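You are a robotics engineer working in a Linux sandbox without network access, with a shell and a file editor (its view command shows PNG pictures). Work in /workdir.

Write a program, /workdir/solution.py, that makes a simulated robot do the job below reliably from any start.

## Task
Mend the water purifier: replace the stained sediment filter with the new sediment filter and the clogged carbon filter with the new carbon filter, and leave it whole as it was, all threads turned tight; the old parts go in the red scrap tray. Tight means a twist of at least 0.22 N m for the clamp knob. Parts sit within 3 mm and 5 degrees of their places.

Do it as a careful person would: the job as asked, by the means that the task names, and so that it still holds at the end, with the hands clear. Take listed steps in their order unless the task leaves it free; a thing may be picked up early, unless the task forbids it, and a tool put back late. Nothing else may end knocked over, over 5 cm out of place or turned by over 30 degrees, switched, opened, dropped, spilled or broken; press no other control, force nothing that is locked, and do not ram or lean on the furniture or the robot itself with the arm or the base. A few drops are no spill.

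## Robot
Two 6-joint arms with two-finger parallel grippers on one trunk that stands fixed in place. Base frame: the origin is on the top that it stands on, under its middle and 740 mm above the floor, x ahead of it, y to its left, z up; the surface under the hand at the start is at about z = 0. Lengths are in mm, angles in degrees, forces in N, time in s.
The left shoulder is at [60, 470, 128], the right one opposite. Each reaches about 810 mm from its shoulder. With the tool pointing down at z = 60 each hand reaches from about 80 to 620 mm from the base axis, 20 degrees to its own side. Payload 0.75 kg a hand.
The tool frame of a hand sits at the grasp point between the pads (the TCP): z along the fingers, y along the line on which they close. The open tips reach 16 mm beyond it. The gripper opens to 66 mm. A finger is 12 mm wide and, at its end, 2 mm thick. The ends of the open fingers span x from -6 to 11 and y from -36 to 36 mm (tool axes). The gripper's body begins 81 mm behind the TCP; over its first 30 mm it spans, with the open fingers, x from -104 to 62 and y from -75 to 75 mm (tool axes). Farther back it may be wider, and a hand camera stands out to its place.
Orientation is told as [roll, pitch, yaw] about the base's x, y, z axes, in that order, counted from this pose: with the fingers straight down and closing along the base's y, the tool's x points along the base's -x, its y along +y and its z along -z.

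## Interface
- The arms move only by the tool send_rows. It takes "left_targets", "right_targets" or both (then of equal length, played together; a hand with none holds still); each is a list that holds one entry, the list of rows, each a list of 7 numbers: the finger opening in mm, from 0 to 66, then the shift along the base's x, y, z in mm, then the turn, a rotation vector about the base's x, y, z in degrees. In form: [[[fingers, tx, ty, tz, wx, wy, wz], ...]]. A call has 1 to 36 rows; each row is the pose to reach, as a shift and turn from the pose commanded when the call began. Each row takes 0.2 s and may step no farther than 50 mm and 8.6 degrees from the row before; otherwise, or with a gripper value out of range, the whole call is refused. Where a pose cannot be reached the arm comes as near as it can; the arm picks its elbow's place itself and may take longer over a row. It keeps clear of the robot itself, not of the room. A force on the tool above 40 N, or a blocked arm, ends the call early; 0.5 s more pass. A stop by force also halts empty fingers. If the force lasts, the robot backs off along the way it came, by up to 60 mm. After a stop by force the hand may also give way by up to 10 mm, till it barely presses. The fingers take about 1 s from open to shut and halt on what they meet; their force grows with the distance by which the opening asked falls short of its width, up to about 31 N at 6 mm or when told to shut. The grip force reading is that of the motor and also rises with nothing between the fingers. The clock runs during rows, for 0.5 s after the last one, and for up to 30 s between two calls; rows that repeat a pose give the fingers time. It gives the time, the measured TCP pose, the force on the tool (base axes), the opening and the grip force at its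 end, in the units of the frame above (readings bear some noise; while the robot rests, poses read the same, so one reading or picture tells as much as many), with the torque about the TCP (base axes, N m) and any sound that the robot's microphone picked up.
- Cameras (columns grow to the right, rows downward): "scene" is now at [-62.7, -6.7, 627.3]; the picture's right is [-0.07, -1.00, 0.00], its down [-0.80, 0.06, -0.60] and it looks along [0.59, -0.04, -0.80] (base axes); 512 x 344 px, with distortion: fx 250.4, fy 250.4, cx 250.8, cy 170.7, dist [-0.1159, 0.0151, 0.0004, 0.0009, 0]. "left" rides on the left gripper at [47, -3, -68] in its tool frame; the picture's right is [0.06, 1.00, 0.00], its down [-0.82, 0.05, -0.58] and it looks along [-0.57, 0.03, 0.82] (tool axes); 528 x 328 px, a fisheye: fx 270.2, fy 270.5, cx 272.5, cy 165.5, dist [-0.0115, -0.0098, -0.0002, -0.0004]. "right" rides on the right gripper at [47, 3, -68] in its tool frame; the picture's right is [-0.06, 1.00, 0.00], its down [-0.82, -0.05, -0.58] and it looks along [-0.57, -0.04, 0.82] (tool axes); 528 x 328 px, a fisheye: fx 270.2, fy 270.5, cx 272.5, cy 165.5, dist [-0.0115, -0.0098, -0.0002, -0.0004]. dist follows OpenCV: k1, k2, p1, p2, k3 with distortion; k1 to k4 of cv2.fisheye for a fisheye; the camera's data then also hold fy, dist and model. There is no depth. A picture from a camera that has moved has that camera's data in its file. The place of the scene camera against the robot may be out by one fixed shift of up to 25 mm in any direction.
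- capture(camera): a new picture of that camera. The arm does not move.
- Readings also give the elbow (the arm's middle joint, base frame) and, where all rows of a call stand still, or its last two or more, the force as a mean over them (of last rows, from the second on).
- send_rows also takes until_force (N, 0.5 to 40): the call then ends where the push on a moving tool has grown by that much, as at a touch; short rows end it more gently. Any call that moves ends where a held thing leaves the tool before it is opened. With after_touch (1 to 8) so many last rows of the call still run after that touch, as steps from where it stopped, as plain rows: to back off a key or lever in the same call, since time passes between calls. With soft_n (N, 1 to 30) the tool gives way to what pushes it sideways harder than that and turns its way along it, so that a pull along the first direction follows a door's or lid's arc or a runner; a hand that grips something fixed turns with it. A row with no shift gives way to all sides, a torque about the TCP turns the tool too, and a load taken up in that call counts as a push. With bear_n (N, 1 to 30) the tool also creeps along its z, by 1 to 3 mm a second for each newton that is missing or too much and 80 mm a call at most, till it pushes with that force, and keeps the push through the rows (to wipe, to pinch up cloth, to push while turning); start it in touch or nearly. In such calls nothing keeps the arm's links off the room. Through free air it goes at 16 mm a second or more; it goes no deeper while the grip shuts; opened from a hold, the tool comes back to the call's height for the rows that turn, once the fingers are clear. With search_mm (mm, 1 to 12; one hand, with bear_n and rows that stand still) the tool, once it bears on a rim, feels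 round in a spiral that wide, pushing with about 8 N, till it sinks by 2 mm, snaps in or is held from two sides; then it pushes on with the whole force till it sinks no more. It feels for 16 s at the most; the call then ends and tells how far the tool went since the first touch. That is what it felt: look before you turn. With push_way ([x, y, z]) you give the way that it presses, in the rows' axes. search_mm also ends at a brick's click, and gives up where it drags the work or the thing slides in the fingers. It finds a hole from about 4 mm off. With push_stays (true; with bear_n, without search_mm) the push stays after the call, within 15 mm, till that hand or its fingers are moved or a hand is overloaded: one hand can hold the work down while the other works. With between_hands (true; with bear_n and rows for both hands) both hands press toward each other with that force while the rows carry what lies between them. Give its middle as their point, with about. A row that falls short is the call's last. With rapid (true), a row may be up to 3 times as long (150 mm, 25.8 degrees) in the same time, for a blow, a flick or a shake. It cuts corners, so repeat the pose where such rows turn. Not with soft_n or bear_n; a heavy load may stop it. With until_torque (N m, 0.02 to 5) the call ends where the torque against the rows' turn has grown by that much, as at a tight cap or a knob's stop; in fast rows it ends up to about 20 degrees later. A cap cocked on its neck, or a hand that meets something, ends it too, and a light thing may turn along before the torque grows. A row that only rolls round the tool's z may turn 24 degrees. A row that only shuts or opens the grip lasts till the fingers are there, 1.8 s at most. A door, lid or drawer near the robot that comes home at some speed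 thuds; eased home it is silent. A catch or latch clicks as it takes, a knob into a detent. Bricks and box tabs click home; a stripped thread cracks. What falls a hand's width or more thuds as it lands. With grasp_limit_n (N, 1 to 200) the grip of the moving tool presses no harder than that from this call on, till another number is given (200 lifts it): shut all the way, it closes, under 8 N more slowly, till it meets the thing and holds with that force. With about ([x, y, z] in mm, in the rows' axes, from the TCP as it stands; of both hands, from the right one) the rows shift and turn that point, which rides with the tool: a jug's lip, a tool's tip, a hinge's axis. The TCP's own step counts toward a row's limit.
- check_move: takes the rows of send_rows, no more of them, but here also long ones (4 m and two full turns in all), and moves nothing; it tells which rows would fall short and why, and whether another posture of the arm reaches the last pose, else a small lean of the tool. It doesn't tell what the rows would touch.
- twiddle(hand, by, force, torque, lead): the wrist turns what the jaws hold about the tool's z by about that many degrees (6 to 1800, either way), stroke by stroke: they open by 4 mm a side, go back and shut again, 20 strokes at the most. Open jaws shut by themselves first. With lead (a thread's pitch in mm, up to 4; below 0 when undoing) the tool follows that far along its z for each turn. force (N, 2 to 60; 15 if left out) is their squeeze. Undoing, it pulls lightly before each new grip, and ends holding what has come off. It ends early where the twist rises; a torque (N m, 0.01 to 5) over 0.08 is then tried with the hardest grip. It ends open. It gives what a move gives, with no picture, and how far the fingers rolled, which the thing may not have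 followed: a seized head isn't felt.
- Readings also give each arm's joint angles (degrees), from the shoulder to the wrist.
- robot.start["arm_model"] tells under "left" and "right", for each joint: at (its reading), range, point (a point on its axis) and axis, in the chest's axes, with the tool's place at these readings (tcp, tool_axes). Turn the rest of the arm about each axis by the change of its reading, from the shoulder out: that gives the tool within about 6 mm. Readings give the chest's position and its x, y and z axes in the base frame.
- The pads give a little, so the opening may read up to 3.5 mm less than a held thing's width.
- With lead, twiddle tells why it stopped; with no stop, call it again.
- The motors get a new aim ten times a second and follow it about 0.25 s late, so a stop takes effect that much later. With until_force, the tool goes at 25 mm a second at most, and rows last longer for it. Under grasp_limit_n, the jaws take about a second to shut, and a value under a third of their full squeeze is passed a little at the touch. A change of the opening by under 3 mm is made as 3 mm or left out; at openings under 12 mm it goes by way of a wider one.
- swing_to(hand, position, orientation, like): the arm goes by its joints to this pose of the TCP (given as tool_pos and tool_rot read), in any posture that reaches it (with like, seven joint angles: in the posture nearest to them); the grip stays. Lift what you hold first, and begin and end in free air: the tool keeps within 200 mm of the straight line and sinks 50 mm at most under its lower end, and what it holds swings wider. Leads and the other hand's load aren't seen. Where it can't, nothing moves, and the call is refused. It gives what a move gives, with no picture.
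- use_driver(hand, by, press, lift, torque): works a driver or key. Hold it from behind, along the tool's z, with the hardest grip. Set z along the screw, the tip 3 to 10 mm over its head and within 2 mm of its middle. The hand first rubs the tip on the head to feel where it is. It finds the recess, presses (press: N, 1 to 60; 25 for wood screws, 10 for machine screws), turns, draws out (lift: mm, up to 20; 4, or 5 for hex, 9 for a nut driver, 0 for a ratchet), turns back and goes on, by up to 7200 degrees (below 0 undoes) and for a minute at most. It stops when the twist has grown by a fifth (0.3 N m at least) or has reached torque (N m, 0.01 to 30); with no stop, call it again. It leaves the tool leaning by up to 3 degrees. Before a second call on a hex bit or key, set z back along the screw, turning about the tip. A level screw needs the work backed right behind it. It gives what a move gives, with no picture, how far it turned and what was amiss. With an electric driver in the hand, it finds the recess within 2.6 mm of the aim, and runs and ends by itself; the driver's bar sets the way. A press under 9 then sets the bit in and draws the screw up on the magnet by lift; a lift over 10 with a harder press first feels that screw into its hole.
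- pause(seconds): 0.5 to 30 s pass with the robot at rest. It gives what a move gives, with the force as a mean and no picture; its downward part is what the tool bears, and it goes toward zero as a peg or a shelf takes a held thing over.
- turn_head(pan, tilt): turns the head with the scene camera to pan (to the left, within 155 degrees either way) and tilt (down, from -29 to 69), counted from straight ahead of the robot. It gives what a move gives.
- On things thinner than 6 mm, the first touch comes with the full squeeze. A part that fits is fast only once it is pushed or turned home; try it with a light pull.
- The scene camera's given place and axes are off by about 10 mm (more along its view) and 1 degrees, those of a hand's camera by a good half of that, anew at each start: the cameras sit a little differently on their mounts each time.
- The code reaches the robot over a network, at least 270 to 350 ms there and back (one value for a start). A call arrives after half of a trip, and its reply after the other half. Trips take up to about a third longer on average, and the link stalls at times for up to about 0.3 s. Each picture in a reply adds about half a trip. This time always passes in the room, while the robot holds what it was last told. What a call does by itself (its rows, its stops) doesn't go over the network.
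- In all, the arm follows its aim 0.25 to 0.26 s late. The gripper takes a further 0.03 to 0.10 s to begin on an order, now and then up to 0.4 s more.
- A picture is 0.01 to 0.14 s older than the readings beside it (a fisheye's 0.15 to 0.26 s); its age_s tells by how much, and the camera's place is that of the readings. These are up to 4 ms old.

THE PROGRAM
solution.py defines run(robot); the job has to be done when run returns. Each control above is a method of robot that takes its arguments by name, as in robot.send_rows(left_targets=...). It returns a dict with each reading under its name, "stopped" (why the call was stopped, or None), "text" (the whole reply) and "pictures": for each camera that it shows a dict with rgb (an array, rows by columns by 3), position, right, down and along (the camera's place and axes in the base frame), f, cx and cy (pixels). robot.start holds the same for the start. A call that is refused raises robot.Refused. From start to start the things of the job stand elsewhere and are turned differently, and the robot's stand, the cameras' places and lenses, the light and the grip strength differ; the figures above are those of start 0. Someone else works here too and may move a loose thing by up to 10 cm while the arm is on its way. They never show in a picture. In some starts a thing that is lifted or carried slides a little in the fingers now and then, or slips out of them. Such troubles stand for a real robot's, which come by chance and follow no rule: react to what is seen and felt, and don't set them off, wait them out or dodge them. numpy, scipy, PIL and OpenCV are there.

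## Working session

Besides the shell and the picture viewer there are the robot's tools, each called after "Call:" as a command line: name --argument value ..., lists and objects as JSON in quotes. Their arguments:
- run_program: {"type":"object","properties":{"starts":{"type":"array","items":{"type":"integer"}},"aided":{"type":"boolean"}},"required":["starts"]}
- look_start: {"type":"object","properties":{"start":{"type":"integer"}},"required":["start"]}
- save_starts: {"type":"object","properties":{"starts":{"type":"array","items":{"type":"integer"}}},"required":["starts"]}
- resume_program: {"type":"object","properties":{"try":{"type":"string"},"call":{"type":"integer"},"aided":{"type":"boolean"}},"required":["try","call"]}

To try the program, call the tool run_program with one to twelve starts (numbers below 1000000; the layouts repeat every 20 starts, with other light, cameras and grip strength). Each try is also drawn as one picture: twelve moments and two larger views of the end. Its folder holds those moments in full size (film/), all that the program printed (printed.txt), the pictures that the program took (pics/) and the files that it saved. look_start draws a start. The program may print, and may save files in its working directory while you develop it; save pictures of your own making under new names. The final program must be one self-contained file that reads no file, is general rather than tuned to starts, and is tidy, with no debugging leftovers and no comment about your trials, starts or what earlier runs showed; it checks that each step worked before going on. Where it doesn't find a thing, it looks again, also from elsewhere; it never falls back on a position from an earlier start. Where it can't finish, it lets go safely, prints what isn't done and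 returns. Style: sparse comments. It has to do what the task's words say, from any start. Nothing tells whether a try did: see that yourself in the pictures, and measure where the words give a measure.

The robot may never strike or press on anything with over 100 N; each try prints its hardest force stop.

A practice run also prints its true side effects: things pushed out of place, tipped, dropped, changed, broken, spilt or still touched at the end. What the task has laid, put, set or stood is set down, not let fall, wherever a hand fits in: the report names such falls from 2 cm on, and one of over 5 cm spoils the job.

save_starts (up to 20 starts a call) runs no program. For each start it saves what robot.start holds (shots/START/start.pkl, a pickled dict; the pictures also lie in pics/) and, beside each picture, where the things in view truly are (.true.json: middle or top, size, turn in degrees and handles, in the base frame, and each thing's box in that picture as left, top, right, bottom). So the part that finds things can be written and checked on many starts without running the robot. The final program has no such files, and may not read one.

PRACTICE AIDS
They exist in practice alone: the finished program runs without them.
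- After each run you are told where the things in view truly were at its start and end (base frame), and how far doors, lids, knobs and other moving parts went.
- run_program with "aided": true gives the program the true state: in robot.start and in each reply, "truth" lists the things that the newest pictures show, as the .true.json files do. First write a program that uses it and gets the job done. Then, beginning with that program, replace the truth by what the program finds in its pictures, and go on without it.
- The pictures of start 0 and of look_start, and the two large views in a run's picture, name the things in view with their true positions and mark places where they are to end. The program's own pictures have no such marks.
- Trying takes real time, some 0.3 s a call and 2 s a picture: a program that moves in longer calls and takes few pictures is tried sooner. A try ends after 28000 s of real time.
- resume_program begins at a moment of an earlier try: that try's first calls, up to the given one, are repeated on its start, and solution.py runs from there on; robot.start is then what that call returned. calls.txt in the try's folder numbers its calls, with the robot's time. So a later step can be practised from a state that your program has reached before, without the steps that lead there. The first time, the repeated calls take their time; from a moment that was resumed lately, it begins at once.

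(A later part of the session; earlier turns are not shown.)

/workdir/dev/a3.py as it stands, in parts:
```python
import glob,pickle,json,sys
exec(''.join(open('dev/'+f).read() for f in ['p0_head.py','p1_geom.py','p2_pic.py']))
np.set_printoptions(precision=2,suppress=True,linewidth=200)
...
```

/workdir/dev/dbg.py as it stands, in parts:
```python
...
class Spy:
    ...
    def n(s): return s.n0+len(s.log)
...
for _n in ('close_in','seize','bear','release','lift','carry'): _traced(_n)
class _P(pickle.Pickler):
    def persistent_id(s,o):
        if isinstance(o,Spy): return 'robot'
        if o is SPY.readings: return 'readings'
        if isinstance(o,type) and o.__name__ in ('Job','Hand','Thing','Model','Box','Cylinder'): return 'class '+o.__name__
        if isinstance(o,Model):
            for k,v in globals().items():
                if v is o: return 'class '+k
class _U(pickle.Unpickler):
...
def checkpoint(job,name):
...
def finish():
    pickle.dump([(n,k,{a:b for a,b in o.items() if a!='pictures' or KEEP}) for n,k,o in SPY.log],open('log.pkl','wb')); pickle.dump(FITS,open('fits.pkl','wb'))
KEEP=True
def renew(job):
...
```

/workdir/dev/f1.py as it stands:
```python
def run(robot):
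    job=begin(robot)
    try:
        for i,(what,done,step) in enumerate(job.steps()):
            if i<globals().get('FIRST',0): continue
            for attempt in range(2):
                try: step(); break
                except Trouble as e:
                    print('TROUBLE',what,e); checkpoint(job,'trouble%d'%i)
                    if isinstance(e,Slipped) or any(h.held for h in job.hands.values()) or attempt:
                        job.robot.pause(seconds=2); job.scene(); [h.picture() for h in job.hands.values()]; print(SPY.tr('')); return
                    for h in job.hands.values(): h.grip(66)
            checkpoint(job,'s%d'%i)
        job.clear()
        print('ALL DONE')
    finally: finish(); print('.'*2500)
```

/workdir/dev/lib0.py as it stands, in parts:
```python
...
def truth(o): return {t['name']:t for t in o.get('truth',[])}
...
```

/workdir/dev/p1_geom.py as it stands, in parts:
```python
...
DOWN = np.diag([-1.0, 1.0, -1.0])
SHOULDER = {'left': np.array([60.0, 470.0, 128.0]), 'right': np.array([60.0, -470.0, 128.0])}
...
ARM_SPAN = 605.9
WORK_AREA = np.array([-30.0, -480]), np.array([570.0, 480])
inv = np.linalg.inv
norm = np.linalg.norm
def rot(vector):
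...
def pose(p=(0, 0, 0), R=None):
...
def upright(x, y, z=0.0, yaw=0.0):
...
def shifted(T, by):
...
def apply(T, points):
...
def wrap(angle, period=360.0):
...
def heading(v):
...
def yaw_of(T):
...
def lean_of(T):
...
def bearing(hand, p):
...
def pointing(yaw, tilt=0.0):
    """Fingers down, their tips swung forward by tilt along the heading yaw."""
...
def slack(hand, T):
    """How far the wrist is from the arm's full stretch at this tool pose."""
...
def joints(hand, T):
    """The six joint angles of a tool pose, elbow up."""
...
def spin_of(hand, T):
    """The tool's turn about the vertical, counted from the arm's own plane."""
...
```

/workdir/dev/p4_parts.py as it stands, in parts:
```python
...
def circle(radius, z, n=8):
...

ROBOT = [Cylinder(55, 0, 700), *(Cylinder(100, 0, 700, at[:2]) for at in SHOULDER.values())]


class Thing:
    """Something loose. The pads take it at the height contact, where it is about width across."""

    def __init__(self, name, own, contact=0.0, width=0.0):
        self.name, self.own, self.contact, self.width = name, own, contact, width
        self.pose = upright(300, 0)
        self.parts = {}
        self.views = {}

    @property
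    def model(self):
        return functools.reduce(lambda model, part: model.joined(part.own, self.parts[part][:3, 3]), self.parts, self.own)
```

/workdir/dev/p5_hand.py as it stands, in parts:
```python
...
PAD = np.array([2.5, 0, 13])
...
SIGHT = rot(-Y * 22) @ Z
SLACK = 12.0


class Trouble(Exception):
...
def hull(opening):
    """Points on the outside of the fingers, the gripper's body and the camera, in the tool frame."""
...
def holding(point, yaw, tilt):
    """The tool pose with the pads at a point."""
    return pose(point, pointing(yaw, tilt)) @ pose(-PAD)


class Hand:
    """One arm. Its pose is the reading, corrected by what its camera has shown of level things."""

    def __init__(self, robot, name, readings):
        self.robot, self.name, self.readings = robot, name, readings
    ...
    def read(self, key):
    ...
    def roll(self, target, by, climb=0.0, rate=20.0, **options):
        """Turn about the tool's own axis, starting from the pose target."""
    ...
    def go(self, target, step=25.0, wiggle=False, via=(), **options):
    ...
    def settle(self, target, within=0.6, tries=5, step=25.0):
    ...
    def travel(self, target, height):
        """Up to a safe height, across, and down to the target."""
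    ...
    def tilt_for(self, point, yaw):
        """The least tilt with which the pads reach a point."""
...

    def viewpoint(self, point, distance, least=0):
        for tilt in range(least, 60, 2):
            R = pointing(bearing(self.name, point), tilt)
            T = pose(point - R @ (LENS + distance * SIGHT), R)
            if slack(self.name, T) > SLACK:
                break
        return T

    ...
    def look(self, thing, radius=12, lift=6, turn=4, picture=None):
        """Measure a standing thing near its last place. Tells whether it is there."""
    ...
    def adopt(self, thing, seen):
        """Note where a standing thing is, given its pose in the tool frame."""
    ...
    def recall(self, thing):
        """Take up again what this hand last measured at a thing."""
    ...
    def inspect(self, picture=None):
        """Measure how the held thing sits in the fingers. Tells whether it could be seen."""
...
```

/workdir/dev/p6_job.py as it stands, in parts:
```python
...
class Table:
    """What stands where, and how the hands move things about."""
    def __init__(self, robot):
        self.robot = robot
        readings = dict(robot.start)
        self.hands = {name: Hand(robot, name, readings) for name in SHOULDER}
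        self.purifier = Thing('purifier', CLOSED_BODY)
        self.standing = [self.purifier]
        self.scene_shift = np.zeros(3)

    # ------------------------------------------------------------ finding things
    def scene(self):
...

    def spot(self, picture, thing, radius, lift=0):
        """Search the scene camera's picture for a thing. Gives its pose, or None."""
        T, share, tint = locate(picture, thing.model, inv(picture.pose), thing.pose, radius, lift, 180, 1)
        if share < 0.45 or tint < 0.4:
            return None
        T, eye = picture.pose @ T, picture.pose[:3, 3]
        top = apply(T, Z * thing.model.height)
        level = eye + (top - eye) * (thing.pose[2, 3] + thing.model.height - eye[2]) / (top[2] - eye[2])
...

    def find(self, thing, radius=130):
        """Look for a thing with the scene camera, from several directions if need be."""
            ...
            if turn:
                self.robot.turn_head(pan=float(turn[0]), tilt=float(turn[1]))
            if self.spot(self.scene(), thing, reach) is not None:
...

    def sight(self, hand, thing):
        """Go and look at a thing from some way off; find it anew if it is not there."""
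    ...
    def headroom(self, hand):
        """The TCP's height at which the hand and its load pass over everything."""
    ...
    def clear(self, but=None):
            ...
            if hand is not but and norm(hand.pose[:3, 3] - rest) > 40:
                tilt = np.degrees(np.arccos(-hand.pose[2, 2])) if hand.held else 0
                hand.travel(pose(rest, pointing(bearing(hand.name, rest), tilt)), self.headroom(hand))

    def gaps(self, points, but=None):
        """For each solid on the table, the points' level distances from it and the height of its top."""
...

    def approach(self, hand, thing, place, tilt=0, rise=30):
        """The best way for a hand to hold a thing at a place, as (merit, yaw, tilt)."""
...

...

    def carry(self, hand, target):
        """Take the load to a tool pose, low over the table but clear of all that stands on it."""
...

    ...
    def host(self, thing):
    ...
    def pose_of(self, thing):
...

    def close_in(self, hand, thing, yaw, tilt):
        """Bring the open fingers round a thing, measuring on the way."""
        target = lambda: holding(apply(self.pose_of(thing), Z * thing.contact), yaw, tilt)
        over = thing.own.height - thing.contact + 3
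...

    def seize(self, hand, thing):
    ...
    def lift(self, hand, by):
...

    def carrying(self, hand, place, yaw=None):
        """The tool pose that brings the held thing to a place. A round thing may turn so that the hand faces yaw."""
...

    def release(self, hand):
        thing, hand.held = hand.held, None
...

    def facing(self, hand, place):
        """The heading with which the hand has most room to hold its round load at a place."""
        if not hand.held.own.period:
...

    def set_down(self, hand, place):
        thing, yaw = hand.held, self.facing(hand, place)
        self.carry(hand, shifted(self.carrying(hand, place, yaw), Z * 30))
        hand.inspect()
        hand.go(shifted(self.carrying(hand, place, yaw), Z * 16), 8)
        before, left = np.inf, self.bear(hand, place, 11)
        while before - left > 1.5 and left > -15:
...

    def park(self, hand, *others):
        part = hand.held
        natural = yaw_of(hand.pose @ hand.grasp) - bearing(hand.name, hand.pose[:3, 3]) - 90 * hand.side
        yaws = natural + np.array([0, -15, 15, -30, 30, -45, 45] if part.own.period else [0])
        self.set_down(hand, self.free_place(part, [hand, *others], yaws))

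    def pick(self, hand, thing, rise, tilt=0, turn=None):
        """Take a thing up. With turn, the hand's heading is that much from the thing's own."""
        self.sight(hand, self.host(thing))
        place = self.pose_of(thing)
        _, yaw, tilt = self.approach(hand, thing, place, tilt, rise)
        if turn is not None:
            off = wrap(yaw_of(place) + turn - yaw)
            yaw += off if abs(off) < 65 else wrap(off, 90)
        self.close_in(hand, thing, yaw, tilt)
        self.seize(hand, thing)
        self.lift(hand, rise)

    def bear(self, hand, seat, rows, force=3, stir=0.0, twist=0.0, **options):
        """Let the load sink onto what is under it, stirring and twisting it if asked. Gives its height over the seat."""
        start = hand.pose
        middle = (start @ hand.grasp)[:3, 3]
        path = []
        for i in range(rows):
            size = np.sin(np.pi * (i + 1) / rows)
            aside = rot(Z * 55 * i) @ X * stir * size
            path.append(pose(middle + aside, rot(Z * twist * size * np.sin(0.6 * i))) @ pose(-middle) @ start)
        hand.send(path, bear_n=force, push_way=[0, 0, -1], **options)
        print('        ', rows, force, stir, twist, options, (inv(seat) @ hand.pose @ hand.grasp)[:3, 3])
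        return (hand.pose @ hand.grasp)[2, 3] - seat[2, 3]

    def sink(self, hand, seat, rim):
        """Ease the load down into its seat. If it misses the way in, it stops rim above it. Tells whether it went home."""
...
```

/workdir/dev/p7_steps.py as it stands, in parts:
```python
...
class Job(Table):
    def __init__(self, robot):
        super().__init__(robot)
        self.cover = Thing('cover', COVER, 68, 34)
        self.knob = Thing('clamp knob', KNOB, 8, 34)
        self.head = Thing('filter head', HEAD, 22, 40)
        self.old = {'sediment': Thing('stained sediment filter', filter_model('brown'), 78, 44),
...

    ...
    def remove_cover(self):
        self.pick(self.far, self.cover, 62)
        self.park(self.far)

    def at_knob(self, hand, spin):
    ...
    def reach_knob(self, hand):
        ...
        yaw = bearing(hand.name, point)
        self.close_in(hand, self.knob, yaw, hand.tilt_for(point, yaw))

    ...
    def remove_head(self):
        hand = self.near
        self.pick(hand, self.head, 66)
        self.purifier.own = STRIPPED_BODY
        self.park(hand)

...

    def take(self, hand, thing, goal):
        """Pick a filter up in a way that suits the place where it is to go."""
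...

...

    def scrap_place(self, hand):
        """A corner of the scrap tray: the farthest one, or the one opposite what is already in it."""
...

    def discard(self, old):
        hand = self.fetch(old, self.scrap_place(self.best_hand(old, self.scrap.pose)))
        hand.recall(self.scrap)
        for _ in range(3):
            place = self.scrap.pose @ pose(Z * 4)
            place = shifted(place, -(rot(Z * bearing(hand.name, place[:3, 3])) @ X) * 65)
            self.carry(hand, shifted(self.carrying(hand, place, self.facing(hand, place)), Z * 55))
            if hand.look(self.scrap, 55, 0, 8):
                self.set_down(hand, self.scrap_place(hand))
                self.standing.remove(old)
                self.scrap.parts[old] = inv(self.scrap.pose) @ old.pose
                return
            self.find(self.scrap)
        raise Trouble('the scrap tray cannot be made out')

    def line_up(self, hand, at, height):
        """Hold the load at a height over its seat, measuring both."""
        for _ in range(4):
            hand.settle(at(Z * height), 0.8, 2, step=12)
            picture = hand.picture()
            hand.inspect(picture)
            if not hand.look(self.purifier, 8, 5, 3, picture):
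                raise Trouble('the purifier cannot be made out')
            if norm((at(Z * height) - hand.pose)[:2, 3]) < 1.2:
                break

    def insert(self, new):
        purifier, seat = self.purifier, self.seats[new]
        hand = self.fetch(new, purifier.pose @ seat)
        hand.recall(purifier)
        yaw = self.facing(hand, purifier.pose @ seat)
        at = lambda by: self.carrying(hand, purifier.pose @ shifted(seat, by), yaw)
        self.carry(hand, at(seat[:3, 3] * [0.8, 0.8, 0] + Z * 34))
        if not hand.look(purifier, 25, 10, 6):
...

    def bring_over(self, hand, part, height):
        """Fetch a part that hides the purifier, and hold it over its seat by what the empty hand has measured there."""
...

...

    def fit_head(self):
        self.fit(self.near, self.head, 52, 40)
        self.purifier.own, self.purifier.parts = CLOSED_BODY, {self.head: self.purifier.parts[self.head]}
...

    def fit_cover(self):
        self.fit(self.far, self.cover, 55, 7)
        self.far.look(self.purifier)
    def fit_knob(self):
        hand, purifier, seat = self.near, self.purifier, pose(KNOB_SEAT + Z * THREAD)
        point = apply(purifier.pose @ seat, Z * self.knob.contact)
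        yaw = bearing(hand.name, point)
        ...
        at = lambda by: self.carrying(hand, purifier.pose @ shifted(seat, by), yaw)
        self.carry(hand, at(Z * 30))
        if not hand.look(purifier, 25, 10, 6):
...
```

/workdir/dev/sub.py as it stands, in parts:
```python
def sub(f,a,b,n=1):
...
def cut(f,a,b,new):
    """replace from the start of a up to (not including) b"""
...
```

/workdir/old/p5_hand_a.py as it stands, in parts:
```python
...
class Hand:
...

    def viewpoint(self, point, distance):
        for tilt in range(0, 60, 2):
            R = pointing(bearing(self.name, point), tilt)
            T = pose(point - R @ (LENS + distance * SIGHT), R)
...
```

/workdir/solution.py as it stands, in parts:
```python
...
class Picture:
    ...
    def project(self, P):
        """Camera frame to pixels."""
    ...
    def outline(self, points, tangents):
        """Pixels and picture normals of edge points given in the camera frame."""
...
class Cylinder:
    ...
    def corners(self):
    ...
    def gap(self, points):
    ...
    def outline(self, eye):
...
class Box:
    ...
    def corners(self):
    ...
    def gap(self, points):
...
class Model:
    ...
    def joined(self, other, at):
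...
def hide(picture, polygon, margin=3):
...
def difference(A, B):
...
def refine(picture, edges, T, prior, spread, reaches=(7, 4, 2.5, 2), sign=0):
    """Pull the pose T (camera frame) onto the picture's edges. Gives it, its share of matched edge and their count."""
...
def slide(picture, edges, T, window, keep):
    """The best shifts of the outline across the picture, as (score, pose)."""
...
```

```bash
cd /workdir; mkdir -p old/c2; cp dev/p*_*.py dev/dbg.py dev/f1.py old/c2/; cat > /tmp/e.py <<'E'
exec(open('/workdir/dev/sub.py').read())
sub('p1_geom.py',"WORK_AREA =","JOINT_RANGE = np.array([-150, -95, 8, -110, 22, -165]), np.array([150, 64, 172, 110, 120, 165])\nWORK_AREA =")
sub('p4_parts.py',"Cylinder(100, 0, 700, at[:2])","Cylinder(72, 0, 700, at[:2])")
cut('p4_parts.py',"class Thing:",None,'''class Thing:
    """Something loose. The pads take it at the height contact, where it is width across; depth frees it from its seat."""

    def __init__(self, name, own, contact=0.0, width=0.0, depth=0.0):
        self.name, self.own, self.contact, self.width, self.depth = name, own, contact, width, depth
        self.pose = upright(300, 0)
        self.parts = {}
        self.views = {}

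    @property
    def model(self):
        return functools.reduce(lambda model, part: model.joined(part.own, self.parts[part][:3, 3]), self.parts, self.own)

''')
sub('p5_hand.py','''    return pose(point, pointing(yaw, tilt)) @ pose(-PAD)
''','''    return pose(point, pointing(yaw, tilt)) @ pose(-PAD)


YAWS = np.arange(0, 360, 15)
TURNS = np.array([upright(0, 0, 0, yaw) for yaw in YAWS])
HOLDS = np.array([[holding((0, 0, 0), yaw, tilt) for tilt in range(-40, 53, 4)] for yaw in YAWS])
''')
sub('p5_hand.py','''    def viewpoint(self, point, distance, least=0):
        for tilt in range(least, 60, 2):
''','''    def viewpoint(self, point, distance):
        for tilt in range(0 if norm((point - SHOULDER[self.name])[:2]) > 190 else -24, 60, 2):
''')
sub('p6_job.py','''    def spot(self''','''    def face(self, pan, tilt):
        if norm(np.subtract(self.gaze, (pan, tilt))) > 0.1:
            self.robot.turn_head(pan=float(pan), tilt=float(tilt))
            self.gaze = pan, tilt

    def spot(self''')
sub('p6_job.py',"        self.scene_shift = np.zeros(3)\n","        self.scene_shift, self.gaze = np.zeros(3), (0, 0)\n")
sub('p6_job.py',"self.robot.turn_head(pan=float(turn[0]), tilt=float(turn[1]))","self.face(*turn)")
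sub('p6_job.py','''                tilt = np.degrees(np.arccos(-hand.pose[2, 2])) if hand.held else 0
                hand.travel(pose(rest, pointing(bearing(hand.name, rest), tilt)), self.headroom(hand))
''','''                R = rot(-Z * bearing(hand.name, hand.pose[:3, 3])) @ hand.pose[:3, :3] if hand.held else DOWN
                hand.travel(pose(rest, rot(Z * bearing(hand.name, rest)) @ R), self.headroom(hand))
''')
cut('p6_job.py',"    def approach(","    def carry(",'''    def costs(self, hand, thing, tools):
        """How awkward it is to hold a thing in each of these tool poses. Over AWKWARD it cannot be done."""
        outside = hull(thing.width + 20)
        points = outside @ tools[:, :3, :3].transpose(0, 2, 1) + tools[:, None, :3, 3]
        room = np.min([np.hypot(gap, np.maximum(points[..., 2] - top, 0)).min(1) for gap, top in self.gaps(points, thing)]
                      + [shape.gap(points).min(1) for shape in ROBOT], 0)
        angles = np.array([joints(hand.name, T) for T in tools])
        spin = np.abs([spin_of(hand.name, T) for T in tools])
        lean = np.degrees(np.arccos(np.clip(-tools[:, 2, 2], -1, 1)))
        faults = [5 * (3 - room), 3 * (np.minimum(0.15 * norm(outside - PAD, axis=1), 12) - points[..., 2]).max(1),
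                  np.maximum(JOINT_RANGE[0] - angles, angles - JOINT_RANGE[1]).max(1), lean - 55, (spin - 75) / 20,
                  [SLACK - slack(hand.name, shifted(T, Z * 30)) for T in tools]]
        return np.maximum(20 - room, 0) + 0.08 * spin + 0.4 * lean + 3 * np.maximum(faults, 0).sum(0)

    def hold_costs(self, hand, thing, place):
        tools = place @ pose(Z * thing.contact) @ HOLDS
        return self.costs(hand, thing, tools.reshape(-1, 4, 4)).reshape(HOLDS.shape[:2])

    def turn_costs(self, thing):
        """A round thing may be set down turned by any of TURNS; a square one by quarters, but rather not."""
        return np.where(YAWS % 90, np.inf, 6 * (YAWS > 0)) if thing.own.period else 0 * YAWS

    def choose(self, hand, thing, goal):
        """The hold that best suits both a thing's place and its goal, as (cost, tool pose in the thing's frame)."""
        here, there = (self.hold_costs(hand, thing, place) for place in (self.pose_of(thing), goal))
        there = np.min([np.roll(there, -i, 0) + cost for i, cost in enumerate(self.turn_costs(thing))], 0)
        costs = 0.85 * np.maximum(here, there) + 0.15 * np.minimum(here, there)
        return costs.min(), pose(Z * thing.contact) @ HOLDS[np.unravel_index(costs.argmin(), costs.shape)]

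    def facing(self, hand, place):
        """The turn with which the held thing is best brought to a place."""
        return TURNS[np.argmin(self.costs(hand, hand.held, place @ TURNS @ inv(hand.grasp)) + self.turn_costs(hand.held))]

    def best_hand(self, thing, place):
        return min(self.hands.values(), key=lambda hand: self.hold_costs(hand, thing, place).min())

    def free_places(self, thing, hands):
        """Places on the table near the robot and in reach of these hands, and their merits; the roomiest first."""
        ways = circle(1, 0, 36)[:, :2]
        outlines = [apply(other.pose, np.vstack([shape.corners() for shape in other.own.shapes]))
                    for other in self.standing if other is not thing] + [shape.corners() for shape in ROBOT]
        bounds = [(outline[:, :2] @ ways.T).max(0) for outline in outlines]
        places = np.array([(x, y) for x in range(20, 360, 10) for y in range(-400, 401, 10)], float)
        reach = np.array([norm(places - SHOULDER[hand.name][:2], axis=1) for hand in hands])
        strain = 0.25 * np.maximum(reach - 560, 0).sum(0) + np.maximum(240 - reach, 0).sum(0) + 0.03 * places[:, 0]
        if len(set(hands)) > 1:
            strain += np.maximum(150 - norm(places, axis=1), 0)
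        spans = [(apply(turn, thing.own.shapes[0].corners())[:, :2] @ ways.T).min(0) for turn in TURNS]
        room = np.array([np.min([(places @ ways.T + span - bound).max(1) for bound in bounds], 0) for span in spans])
        merits = np.minimum(room, (45 if thing.own.period else 60) + room / 10) - strain - 1000 * (room < 10)
        if room.max() < 10:
            raise Trouble(f'there is no room to put the {thing.name} down')
        ranks = np.unique(np.geomspace(1, 6000, 900).astype(int))
        turns, spots = np.unravel_index(np.argsort(-merits, None)[ranks], merits.shape)
        return np.array([upright(*places[i], 0, YAWS[k]) for k, i in zip(turns, spots)]), merits[turns, spots]

''')
sub('p5_hand.py',"SLACK = 12.0\n","SLACK = 12.0\nAWKWARD = 60.0\n")
sub('p6_job.py','''    def close_in(self, hand, thing, yaw, tilt):''','''    def close_in(self, hand, thing, hold):''')
sub('p6_job.py',"holding(apply(self.pose_of(thing), Z * thing.contact), yaw, tilt)","self.pose_of(thing) @ hold")
cut('p6_job.py',"    def carrying(","    def release(","")
cut('p6_job.py',"    def facing(self, hand, place):\n        \"\"\"The heading","        before, left = np.inf",'''    def set_down(self, hand, place):
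        thing = hand.held
        self.carry(hand, shifted(place, Z * 30) @ inv(hand.grasp))
        hand.inspect()
        hand.go(shifted(place, Z * 16) @ inv(hand.grasp), 8)
''')
cut('p6_job.py',"    def park(","    def bear(",'''    def park(self, hand, *others):
        """Set the load down on a free place, where the other hands can reach it too."""
        places, merits = self.free_places(hand.held, [hand, *others])
        self.set_down(hand, places[np.argmax(merits - self.costs(hand, hand.held, places @ inv(hand.grasp)))])

    def pick(self, hand, thing, goal):
        """Take a thing up in a way that suits the place where it is to go."""
        self.sight(hand, self.host(thing))
        cost, hold = self.choose(hand, thing, goal)
        if cost > AWKWARD:
            raise Trouble(f'the {hand.name} hand has no way to take the {thing.name}')
        seat = self.purifier.parts.get(thing)
        self.close_in(hand, thing, hold)
        self.seize(hand, thing)
        self.lift(hand, 24 if seat is None else thing.depth)
        if seat is not None and seat[:2, 3].any():
            hand.go(shifted(hand.pose, self.purifier.pose[:3, :3] @ (seat[:3, 3] * [0.8, 0.8, 0])), 15)

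    def put_aside(self, hand, thing, *others):
        self.pick(hand, thing, self.free_places(thing, [hand, *others])[0][0])
        self.park(hand, *others)

    def fetch(self, hand, thing, goal):
        """Get a thing into a hand that is to bring it to the goal. If it stands badly for that, it is moved first."""
        other = self.best_hand(thing, self.pose_of(thing))
        apart = max(self.hold_costs(other, thing, self.pose_of(thing)).min(), self.hold_costs(hand, thing, goal).min())
        if self.choose(hand, thing, goal)[0] > min(apart + (14 if thing.own.period else 6), AWKWARD):
            self.put_aside(other, thing, hand)
        self.pick(hand, thing, goal)

''')
f='p7_steps.py'
sub(f,"COVER, 68, 34)","COVER, 68, 34, 62)")
sub(f,"HEAD, 22, 40)","HEAD, 22, 40, 66)")
sub(f,"78, 44)","78, 44, 32)",4)
sub(f,'''        self.pick(self.far, self.cover, 62)
        self.park(self.far)
''','''        self.put_aside(self.far, self.cover)
''')
sub(f,"self.close_in(hand, self.knob, yaw, hand.tilt_for(point, yaw))","self.close_in(hand, self.knob, inv(self.pose_of(self.knob)) @ holding(point, yaw, hand.tilt_for(point, yaw)))")
sub(f,'''        hand = self.near
        self.pick(hand, self.head, 66)
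''','''        hand = self.near
        self.pick(hand, self.head, self.free_places(self.head, [hand])[0][0])
''')
cut(f,"    def take(self","    def scrap_place(","")
cut(f,"    def discard(","    def line_up(",'''    def discard(self, old):
        hand = self.best_hand(old, self.scrap.pose @ pose(Z * 4))
        self.fetch(hand, old, self.scrap_place(hand))
        hand.recall(self.scrap)
        for _ in range(3):
            place = self.scrap.pose @ pose(Z * 59)
            place = shifted(place, -(rot(Z * bearing(hand.name, place[:3, 3])) @ X) * 65)
            self.carry(hand, place @ self.facing(hand, place) @ inv(hand.grasp))
            if hand.look(self.scrap, 55, 0, 8):
                place = self.scrap_place(hand)
                self.set_down(hand, place @ self.facing(hand, place))
                self.standing.remove(old)
                self.scrap.parts[old] = inv(self.scrap.pose) @ old.pose
                return
            self.find(self.scrap)
        raise Trouble('the scrap tray cannot be made out')

    def toward(self, hand, seat):
        """A function that gives the tool pose which holds the load some way off its seat."""
        hand.recall(self.purifier)
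        turn = self.facing(hand, self.purifier.pose @ seat)
        return lambda by: self.purifier.pose @ shifted(seat, by) @ turn @ inv(hand.grasp)

''')
sub(f,'''        hand = self.fetch(new, purifier.pose @ seat)
        hand.recall(purifier)
        yaw = self.facing(hand, purifier.pose @ seat)
        at = lambda by: self.carrying(hand, purifier.pose @ shifted(seat, by), yaw)
''','''        hand = self.best_hand(new, purifier.pose @ seat)
        self.fetch(hand, new, purifier.pose @ seat)
        at = self.toward(hand, seat)
''')
cut(f,"    def bring_over(","    def fit_head(",'''    def behold(self):
        """A picture of the purifier by the scene camera."""
        self.face(5 * np.round(heading(self.body[:2, 3] + [60, 0]) / 5), 55)
        return self.scene()

    def guide(self, hand):
        """Measure by the scene camera how a load that hides the purifier from the hand's camera hangs over it."""
        picture = self.behold()
        camera = inv(picture.pose) @ self.body
        tool = camera @ inv(self.purifier.pose) @ hand.pose
        hide(picture, cv2.convexHull(picture.project(apply(tool, hull(hand.width))).astype(np.float32))[:, 0])
        guess, edges = tool @ hand.grasp, hand.held.own.edges
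        fits = [refine(picture, edges, T, guess, [12, 12, 3, 1, 1, 4], (4, 3, 2, 2)) for _, T in slide(picture, edges, guess, 14, 4)]
        T, share, _ = max(fits, key=lambda fit: fit[1])
        if share < 0.45:
            raise Trouble(f'the {hand.held.name} cannot be made out over the purifier')
        hand.adopt(self.purifier, hand.grasp @ inv(T) @ camera)
        return inv(camera) @ guess, inv(camera) @ T, share

    def fit(self, hand, part, heights, rim):
        purifier, seat = self.purifier, self.seats[part]
        self.clear()
        self.body = purifier.pose
        self.body = self.spot(self.behold(), copy.copy(purifier), 40, 15)
        if self.body is None:
            raise Trouble('the purifier is not where it was seen')
        self.fetch(hand, part, shifted(purifier.pose @ seat, Z * heights[0]))
        hand.inspect()
        at = self.toward(hand, seat)
        self.carry(hand, at(Z * (heights[0] + 14)))
        hand.inspect()
        self.guide(hand)
        for height in heights:
            for _ in range(4):
                hand.settle(at(Z * height), 0.8, 2, step=8)
                self.guide(hand)
                off = difference(at(Z * height) @ hand.grasp, hand.pose @ hand.grasp)
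                if norm(off[:2]) < 1.5 and norm(off[3:]) < 1.5:
                    break
        home = self.sink(hand, purifier.pose @ seat, rim)
        self.guide(hand)
        if not home:
            raise Trouble(f'the {part.name} does not go on')
        self.release(hand)
        purifier.parts[part] = seat

''')
sub(f,"self.head, 52, 40)","self.head, [52], 40)")
sub(f,"self.cover, 55, 7)","self.cover, [55, 20], 7)")
cut(f,"        point = apply(purifier.pose @ seat, Z * self.knob.contact)","        self.carry(hand, at(Z * 30))",'''        self.fetch(hand, self.knob, purifier.pose @ seat)
        hand.inspect()
        at = self.toward(hand, seat)
''')
sub('dbg.py',"class _P(",'''_guide=Job.guide
def guide(j,h):
    G,T,q=_guide(j,h); s=j.seats[h.held]; t={n.split()[-1]:v for n,v in SPY.truth.items()}; tr=''
    if 'purifier' in t and h.held.name.split()[-1] in t:
        P=t['purifier']; L=t[h.held.name.split()[-1]]; c=np.array(P['centre'])-rot(Z*P['yaw'])@[28,0,0]
        tr=((rot(-Z*P['yaw'])@(np.array(L['centre'])-c))[:2],L['centre'][2]-s[2,3]-(39 if h.held is j.cover else 16.5),'y%.0f t%d'%(wrap(L['yaw']-P['yaw']),L['tilt']))
    print('      guide #%d q%.2f'%(SPY.n,q),'guess',(G-s)[:3,3],'seen',(T-s)[:3,3],'y%.1f'%wrap(yaw_of(T)-yaw_of(s)),'lean',T[:2,2]*57.3,'true',*tr)
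Job.guide=guide
_choose=Table.choose
def choose(j,h,thing,goal):
    t=time.time(); c,H=_choose(j,h,thing,goal); T=j.pose_of(thing)@H
    print('      choose',h.name,thing.name,'cost %.0f spin %.0f lean %.0f %.1fs'%(c,spin_of(h.name,T),180-lean_of(T),time.time()-t)); return c,H
Table.choose=choose
class _P(''')
sub('dbg.py',"if a!='pictures' or KEEP","if a!='pictures' or KEEP or k.get('camera')=='scene'")
sub('dbg.py',"KEEP=True","KEEP=False")
sub('f1.py',"            checkpoint(job,'s%d'%i)\n","            checkpoint(job,'s%d'%i)\n            if i in (0,1,2,3,9,12): job.clear(); job.body=getattr(job,'body',job.purifier.pose); job.behold(); print('SCENE',i,SPY.n,SPY.tr('cover','head','water'))\n")
E
python3 /tmp/e.py && ./mk.sh f1 && cat > /tmp/t.py <<'E'
import pickle,time
exec(open('/workdir/solution.py').read())
class R:
    Refused=Exception
    def __init__(s,st): s.start=st
for run in ('027_start17','027_start13','027_start9'):
    st=pickle.load(open('/workdir/shots/%s/start.pkl'%run.split('start')[1],'rb'))
    import glob
    SPY=Spy(R(st)); SPY.readings=dict(st)
    for ck in ('s0','s4','s8'):
        job=_U(open(glob.glob(f'/workdir/runs/{run}/ck_{ck}_*')[0],'rb')).load()
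        print(run,ck,job.purifier.pose[:2,3])
        if ck=='s0':
            t=time.time(); P,m=job.free_places(job.cover,[job.far]); print(P[0][:2,3],m[[0,100,-1]],len(m),time.time()-t); job.choose(job.far,job.cover,P[0])
        if ck=='s4':
            for k in job.old:
                for th,goal in ((job.old[k],job.scrap.pose@pose(Z*4)),(job.new[k],job.purifier.pose@job.seats[job.new[k]])):
                    job.purifier.parts.pop(job.old[k]) if th is job.new[k] else 0
                    h=job.best_hand(th,goal); o=job.best_hand(th,job.pose_of(th)); print('  ',o.name,job.hold_costs(o,th,job.pose_of(th)).min().round(),h.name,job.hold_costs(h,th,goal).min().round()); job.choose(h,th,goal)
        if ck=='s8':
            for h,th in ((job.near,job.head),(job.near,job.knob),(job.far,job.cover)):
                goal=shifted(job.purifier.pose@job.seats[th],Z*(52 if th is not job.knob else 7)); o=job.best_hand(th,job.pose_of(th))
                print('  ',th.pose[:2,3],o.name,job.hold_costs(o,th,job.pose_of(th)).min().round(),job.hold_costs(h,th,goal).min().round()); job.choose(h,th,goal)
E
python3 /tmp/t.py
```

```text
027_start17 s0 [312.2 -73.8]
[ 20. 230.] [53.7 52.  12.8] 523 0.11695051193237305
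      choose left cover cost 18 spin -10 lean 24 0.5s
027_start17 s4 [311.5 -74.1]
   left 4.0 right 0.0
      choose right stained sediment filter cost 8 spin 68 lean 8 0.6s
   left 1.0 left 4.0
      choose left new sediment filter cost 3 spin -18 lean 4 0.7s
   right 14.0 right 0.0
      choose right clogged carbon filter cost 12 spin 32 lean 4 0.7s
   left 1.0 right 14.0
      choose right new carbon filter cost 27 spin 3 lean 48 0.6s
027_start17 s8 [311.2 -71.1]
   [ 149.3 -248. ] right 0.0 0.0
      choose right filter head cost 2 spin 25 lean 0 0.6s
   [  18.3 -207.1] right 0.0 0.0
      choose right clamp knob cost 0 spin 2 lean 0 0.6s
   [ 17.4 206.4] left 0.0 13.0
      choose left cover cost 15 spin 23 lean 32 0.5s
027_start13 s0 [221.7  29.2]
[  20. -230.] [ 53.6  51.3 -17.2] 523 0.08820009231567383
      choose right cover cost 9 spin -43 lean 8 0.4s
027_start13 s4 [221.1  28.3]
   left 3.0 right 0.0
      choose right stained sediment filter cost 13 spin 19 lean 8 0.5s
   left 0.0 left 3.0
      choose left new sediment filter cost 3 spin 5 lean 4 0.6s
   left 12.0 right 0.0
      choose right clogged carbon filter cost 10 spin 14 lean 0 0.6s
   left 0.0 left 12.0
      choose left new carbon filter cost 10 spin -6 lean 0 0.5s
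027_start13 s8 [224.1  28.3]
   [189.3 268.5] left 1.0 0.0
      choose left filter head cost 2 spin -21 lean 0 0.5s
   [ 15.1 219. ] left 0.0 0.0
      choose left clamp knob cost 0 spin -2 lean 0 0.5s
   [  18.7 -208.1] right 1.0 7.0
      choose right cover cost 7 spin 10 lean 16 0.5s
027_start9 s0 [305.2 -16.4]
[  20. -230.] [53.7 51.8 15.8] 523 0.08770060539245605
      choose right cover cost 7 spin 15 lean 4 0.4s
027_start9 s4 [302.2 -16.8]
   left 3.0 right 0.0
      choose right stained sediment filter cost 10 spin -5 lean 4 0.7s
   left 3.0 left 3.0
      choose left new sediment filter cost 3 spin -34 lean 0 0.6s
   left 11.0 right 0.0
      choose right clogged carbon filter cost 10 spin -6 lean 4 0.5s
   left 1.0 left 11.0
      choose left new carbon filter cost 9 spin -9 lean 0 0.5s
027_start9 s8 [302.  -15.4]
   [163.1 249.3] left 1.0 5.0
      choose left filter head cost 8 spin -26 lean 12 0.6s
   [ 20.4 207.4] left 0.0 4.0
      choose left clamp knob cost 9 spin 5 lean 8 0.6s
   [  21.  -204.7] right 0.0 5.0
      choose right cover cost 6 spin -12 lean 12 0.6s
```

Call:
run_program --starts '[10,11,12,13,15,17]' --aided true

```text
start 10: the program ran to its end; ended at 848 s after 289 calls; force stops 0; side effects: wp head is still touched; picture: runs/030_start10/film.png
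truly, at the start (base frame, mm): water purifier middle [203.0, -22.0, 83.0], turned -168.0 degrees; new sediment filter middle [314.0, 288.0, 54.0], turned -88.0 degrees; new carbon filter middle [317.0, 216.0, 54.0], turned -88.0 degrees; membrane filter middle [200.0, -61.0, 76.0], turned -168.0 degrees; purifier cover middle [229.0, -16.0, 164.0], turned -168.0 degrees; clogged carbon filter middle [184.0, 13.0, 76.0], turned -168.0 degrees; scrap top [373.0, -307.0, 4.0], turned -86.0 degrees; purple spares tray middle [315.0, 252.0, 7.0], turned -88.0 degrees; purifier leaflet middle [539.0, 31.0, 133.0], turned -96.0 degrees; red scrap tray middle [373.0, -307.0, 15.0], turned -86.0 degrees
truly, at the end (base frame, mm): water purifier middle [203.0, -22.0, 83.0], turned -168.0 degrees; new carbon filter middle [184.0, 13.0, 76.0], turned -119.0 degrees; membrane filter middle [200.0, -61.0, 76.0], turned -168.0 degrees; filter head middle [241.0, -14.0, 176.0], turned -173.0 degrees; purifier cover middle [25.0, 233.0, 39.0], turned 177.0 degrees; clamp knob middle [17.0, -228.0, 11.0], turned 166.0 degrees; stained sediment filter middle [401.0, -271.0, 54.0], turned 169.0 degrees; clogged carbon filter middle [350.0, -323.0, 54.0], turned 107.0 degrees; scrap top [373.0, -307.0, 4.0], turned -86.0 degrees; purifier leaflet middle [539.0, 31.0, 133.0], turned -96.0 degrees; purple spares tray middle [315.0, 252.0, 7.0], turned -88.0 degrees; blue shorts middle [461.0, 478.0, 34.0], its own corners (two of the hem, then the upper outer ends) [[471.0, 524.0, 1.0], [342.0, 515.0, 1.0], [343.0, 410.0, 6.0], [491.0, 385.0, 2.0]], the middle of its top edge [385.0, 458.0, 1.0], 18% lying open; red scrap tray middle [373.0, -307.0, 15.0], turned -86.0 degrees
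................................................................................................................................................................................................................................................................................................................................................................................................................................................................................................................................................................................................................................................................................................................................................................................................................................................................................................................................................................................................................................................................................................................................................................................................................................................................................................................................................................................................................................................................................................................................................................................................................................................................................................................................................................................................................................................................................................................................................................................................................................................................................................................................................................................................................................................................................................................................................................................................................................................................................................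...................................................................................................

start 11: the program ran to its end; ended at 1203 s after 420 calls; force stops 0; side effects: none; picture: runs/030_start11/film.png
truly, at the start (base frame, mm): water purifier middle [283.0, -79.0, 83.0], turned -83.0 degrees; new sediment filter middle [334.0, 329.0, 54.0], turned 177.0 degrees; new carbon filter middle [390.0, 261.0, 54.0], turned -84.0 degrees; membrane filter middle [322.0, -85.0, 76.0], turned -83.0 degrees; mineral filter middle [313.0, -9.0, 76.0], turned -83.0 degrees; purifier cover middle [280.0, -51.0, 164.0], turned -83.0 degrees; stained sediment filter middle [238.0, -18.0, 76.0], turned -83.0 degrees; clogged carbon filter middle [247.0, -94.0, 76.0], turned -83.0 degrees; scrap top [388.0, -345.0, 4.0], turned -118.0 degrees; red scrap tray middle [388.0, -345.0, 15.0], turned -118.0 degrees; blue shorts middle [511.0, 528.0, 34.0], its own corners (two of the hem, then the upper outer ends) [[521.0, 574.0, 1.0], [392.0, 565.0, 1.0], [393.0, 460.0, 6.0], [541.0, 435.0, 2.0]], the middle of its top edge [435.0, 508.0, 1.0], 18% lying open; purple spares tray middle [386.0, 296.0, 7.0], turned -84.0 degrees; purifier leaflet middle [607.0, -37.0, 133.0], turned -90.0 degrees
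truly, at the end (base frame, mm): water purifier middle [283.0, -79.0, 83.0], turned -83.0 degrees; new sediment filter middle [238.0, -19.0, 76.0], turned 159.0 degrees; new carbon filter middle [247.0, -93.0, 76.0], turned -127.0 degrees; purifier cover middle [280.0, -51.0, 164.0], turned -84.0 degrees; stained sediment filter middle [421.0, -336.0, 54.0], turned 154.0 degrees; clogged carbon filter middle [350.0, -359.0, 54.0], turned -164.0 degrees; scrap top [388.0, -345.0, 4.0], turned -118.0 degrees; red scrap tray middle [388.0, -345.0, 15.0], turned -118.0 degrees; purple spares tray middle [383.0, 297.0, 7.0], turned -83.0 degrees; blue shorts middle [511.0, 528.0, 34.0], its own corners (two of the hem, then the upper outer ends) [[521.0, 574.0, 1.0], [392.0, 565.0, 1.0], [393.0, 460.0, 6.0], [541.0, 435.0, 2.0]], the middle of its top edge [435.0, 508.0, 1.0], 18% lying open
.........................................................................................................................................................................................................................................................................................................................................................................................................................................................................................................................................................................................................................................................................................................................................................................................................................................................................................................................................................................................................................................................................................................................................................................................................................................................................................................................................................................................................................................................................................................................................................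..........................................................................................................................................................................................................................................................................................................................................................................................................................................................................................................................................................................................................................................................................................................................................................................................................................................................................................................................................................................................................................................

start 12: the program ran to its end; ended at 1067 s after 385 calls; force stops 0; side effects: none; picture: runs/030_start12/film.png
truly, at the start (base frame, mm): water purifier middle [221.0, -52.0, 83.0], turned -75.0 degrees; new sediment filter middle [325.0, 322.0, 54.0], turned -88.0 degrees; new carbon filter middle [368.0, 251.0, 54.0], turned -74.0 degrees; purifier cover middle [214.0, -25.0, 164.0], turned -75.0 degrees; stained sediment filter middle [168.0, 2.0, 76.0], turned -75.0 degrees; clogged carbon filter middle [187.0, -72.0, 76.0], turned -75.0 degrees; scrap top [370.0, -280.0, 4.0], turned -96.0 degrees; red scrap tray middle [370.0, -280.0, 15.0], turned -96.0 degrees; purple spares tray middle [358.0, 285.0, 7.0], turned -74.0 degrees; purifier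 leaflet middle [592.0, -3.0, 133.0], turned -89.0 degrees
truly, at the end (base frame, mm): water purifier middle [221.0, -52.0, 83.0], turned -75.0 degrees; new sediment filter middle [167.0, 2.0, 76.0], turned -87.0 degrees; new carbon filter middle [187.0, -72.0, 76.0], turned -119.0 degrees; membrane filter middle [261.0, -52.0, 76.0], turned -75.0 degrees; mineral filter middle [241.0, 21.0, 76.0], turned -75.0 degrees; purifier cover middle [213.0, -25.0, 164.0], turned -166.0 degrees; stained sediment filter middle [407.0, -257.0, 54.0], turned -142.0 degrees; clogged carbon filter middle [346.0, -306.0, 54.0], turned -144.0 degrees; scrap top [370.0, -280.0, 4.0], turned -96.0 degrees; purple spares tray middle [358.0, 285.0, 7.0], turned -74.0 degrees; red scrap tray middle [370.0, -280.0, 15.0], turned -96.0 degrees; blue shorts middle [511.0, 528.0, 34.0], its own corners (two of the hem, then the upper outer ends) [[521.0, 574.0, 1.0], [392.0, 565.0, 1.0], [393.0, 460.0, 6.0], [541.0, 435.0, 2.0]], the middle of its top edge [435.0, 508.0, 1.0], 18% lying open
............................................................................................................................................................................................................................................................................................................................................................................................................................................................................................................................................................................................................................................................................................................................................................................................................................................................................................................................................................................................................................................................................................................................................................................................................................................................................................................................................................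.......................................................................................................................................................................................................................................................................................................................................................................................................................................................................................................................................................................................................................................................................................................................................................................................................................................................................................................................................................................................................................................................................................................................................................................................................................................

start 13: the program ran to its end; ended at 1224 s after 440 calls; force stops 0; side effects: none; picture: runs/030_start13/film.png
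truly, at the start (base frame, mm): water purifier middle [197.0, 10.0, 83.0], turned -134.0 degrees; new sediment filter middle [347.0, 273.0, 54.0], turned 152.0 degrees; new carbon filter middle [386.0, 204.0, 54.0], turned -91.0 degrees; membrane filter middle [218.0, -24.0, 76.0], turned -134.0 degrees; purifier cover middle [216.0, 30.0, 164.0], turned -134.0 degrees; stained sediment filter middle [215.0, 83.0, 76.0], turned -134.0 degrees; clogged carbon filter middle [163.0, 28.0, 76.0], turned -134.0 degrees; scrap top [340.0, -267.0, 4.0], turned -81.0 degrees; red scrap tray middle [340.0, -267.0, 15.0], turned -81.0 degrees; purple spares tray middle [386.0, 240.0, 7.0], turned -91.0 degrees; purifier leaflet middle [615.0, -100.0, 133.0], turned -94.0 degrees
truly, at the end (base frame, mm): water purifier middle [197.0, 10.0, 83.0], turned -134.0 degrees; new carbon filter middle [163.0, 29.0, 76.0], turned -63.0 degrees; membrane filter middle [218.0, -24.0, 76.0], turned -134.0 degrees; mineral filter middle [270.0, 31.0, 76.0], turned -134.0 degrees; filter head middle [217.0, 30.0, 135.0], turned -134.0 degrees; purifier cover middle [217.0, 29.0, 164.0], turned -135.0 degrees; clamp knob middle [217.0, 30.0, 162.0], turned 96.0 degrees; stained sediment filter middle [367.0, -235.0, 54.0], turned -115.0 degrees; clogged carbon filter middle [321.0, -301.0, 54.0], turned 174.0 degrees; scrap top [340.0, -266.0, 4.0], turned -81.0 degrees; red scrap tray middle [340.0, -266.0, 15.0], turned -81.0 degrees; purple spares tray middle [386.0, 240.0, 7.0], turned -91.0 degrees; blue shorts middle [511.0, 478.0, 34.0], its own corners (two of the hem, then the upper outer ends) [[521.0, 524.0, 1.0], [392.0, 515.0, 1.0], [393.0, 410.0, 6.0], [541.0, 385.0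, 2.0]], the middle of its top edge [435.0, 458.0, 1.0], 18% lying open
........................................................................................................................................................................................................................................................................................................................................................................................................................................................................................................................................................................................................................................................................................................................................................................................................................................................................................................................................................................................................................................................................................................................................................................................................................................................................................................................................................................................................................................................................................................................................................................................................................................................................................................................................................................................................................................................................................................................................................................................................................................................................................................................................................................................................................................................................................................................................................................................................................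...........................................................................................................................................................................

start 15: the program ran to its end; ended at 1232 s after 441 calls; force stops 0; side effects: none; picture: runs/030_start15/film.png
truly, at the start (base frame, mm): water purifier middle [329.0, 0.0, 83.0], turned -116.0 degrees; new sediment filter middle [395.0, 278.0, 54.0], turned -104.0 degrees; new carbon filter middle [378.0, 208.0, 54.0], turned -104.0 degrees; membrane filter middle [359.0, -26.0, 76.0], turned -116.0 degrees; purifier cover middle [341.0, 25.0, 164.0], turned -116.0 degrees; stained sediment filter middle [324.0, 76.0, 76.0], turned -116.0 degrees; clogged carbon filter middle [291.0, 8.0, 76.0], turned -116.0 degrees; scrap top [382.0, -377.0, 4.0], turned -83.0 degrees; purple spares tray middle [386.0, 243.0, 7.0], turned -104.0 degrees; purifier leaflet middle [597.0, -116.0, 133.0], turned -85.0 degrees; red scrap tray middle [382.0, -377.0, 15.0], turned -83.0 degrees
truly, at the end (base frame, mm): water purifier middle [329.0, 0.0, 83.0], turned -116.0 degrees; new sediment filter middle [323.0, 76.0, 76.0], turned -124.0 degrees; new carbon filter middle [291.0, 7.0, 76.0], turned -124.0 degrees; filter head middle [341.0, 25.0, 135.0], turned -115.0 degrees; purifier cover middle [341.0, 25.0, 164.0], turned -115.0 degrees; clamp knob middle [341.0, 25.0, 162.0], turned 172.0 degrees; stained sediment filter middle [406.0, -344.0, 54.0], turned 166.0 degrees; clogged carbon filter middle [361.0, -409.0, 54.0], turned -172.0 degrees; scrap top [382.0, -377.0, 4.0], turned -83.0 degrees; red scrap tray middle [382.0, -377.0, 15.0], turned -83.0 degrees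; purple spares tray middle [386.0, 243.0, 7.0], turned -104.0 degrees; blue shorts middle [511.0, 478.0, 34.0], its own corners (two of the hem, then the upper outer ends) [[521.0, 524.0, 1.0], [392.0, 515.0, 1.0], [393.0, 410.0, 6.0], [541.0, 385.0, 2.0]], the middle of its top edge [435.0, 458.0, 1.0], 18% lying open
..............................................................................................................................................................................................................................................................................................................................................................................................................................................................................................................................................................................................................................................................................................................................................................................................................................................................................................................................................................................................................................................................................................................................................................................................................................................................................................................................................................................................................................................................................................................................................................................................................................................................................................................................................................................................................................................................................................................................................................................................................................................................................................................................................................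.....................................................................................................................................................................................................................................................................................................................................................................................................................................

start 17: the program ran to its end; ended at 1175 s after 413 calls; force stops 0; side effects: none; picture: runs/030_start17/film.png
truly, at the start (base frame, mm): water purifier middle [301.0, -95.0, 83.0], turned -90.0 degrees; new sediment filter middle [331.0, 284.0, 54.0], turned -81.0 degrees; new carbon filter middle [342.0, 213.0, 54.0], turned -81.0 degrees; mineral filter middle [340.0, -29.0, 76.0], turned -90.0 degrees; purifier cover middle [301.0, -67.0, 164.0], turned -90.0 degrees; stained sediment filter middle [264.0, -29.0, 76.0], turned -90.0 degrees; clogged carbon filter middle [263.0, -105.0, 76.0], turned -90.0 degrees; scrap top [348.0, -320.0, 4.0], turned -97.0 degrees; red scrap tray middle [348.0, -320.0, 15.0], turned -97.0 degrees; purifier leaflet middle [554.0, -107.0, 133.0], turned -90.0 degrees; purple spares tray middle [337.0, 248.0, 7.0], turned -81.0 degrees
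truly, at the end (base frame, mm): water purifier middle [301.0, -94.0, 83.0], turned -90.0 degrees; new sediment filter middle [264.0, -28.0, 76.0], turned -90.0 degrees; new carbon filter middle [264.0, -104.0, 76.0], turned -104.0 degrees; purifier cover middle [298.0, -66.0, 168.0], turned -90.0 degrees; stained sediment filter middle [380.0, -294.0, 54.0], turned 157.0 degrees; clogged carbon filter middle [328.0, -343.0, 54.0], turned -154.0 degrees; scrap top [348.0, -320.0, 4.0], turned -97.0 degrees; red scrap tray middle [348.0, -320.0, 15.0], turned -97.0 degrees; purple spares tray middle [337.0, 248.0, 7.0], turned -81.0 degrees; blue shorts middle [461.0, 478.0, 34.0], its own corners (two of the hem, then the upper outer ends) [[471.0, 524.0, 1.0], [342.0, 515.0, 1.0], [343.0, 410.0, 6.0], [491.0, 385.0, 2.0]], the middle of its top edge [385.0, 458.0, 1.0], 18% lying open
..........................................................................................................................................................................................................................................................................................................................................................................................................................................................................................................................................................................................................................................................................................................................................................................................................................................................................................................................................................................................................................................................................................................................................................................................................................................................................................................................................................................................................................................................................................................................................................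.........................................................................................................................................................................................................................................................................................................................................................................................................................................................................................................................................................................................................................................................................................................................................................................................................................................................................................................................................................................................................................................
```

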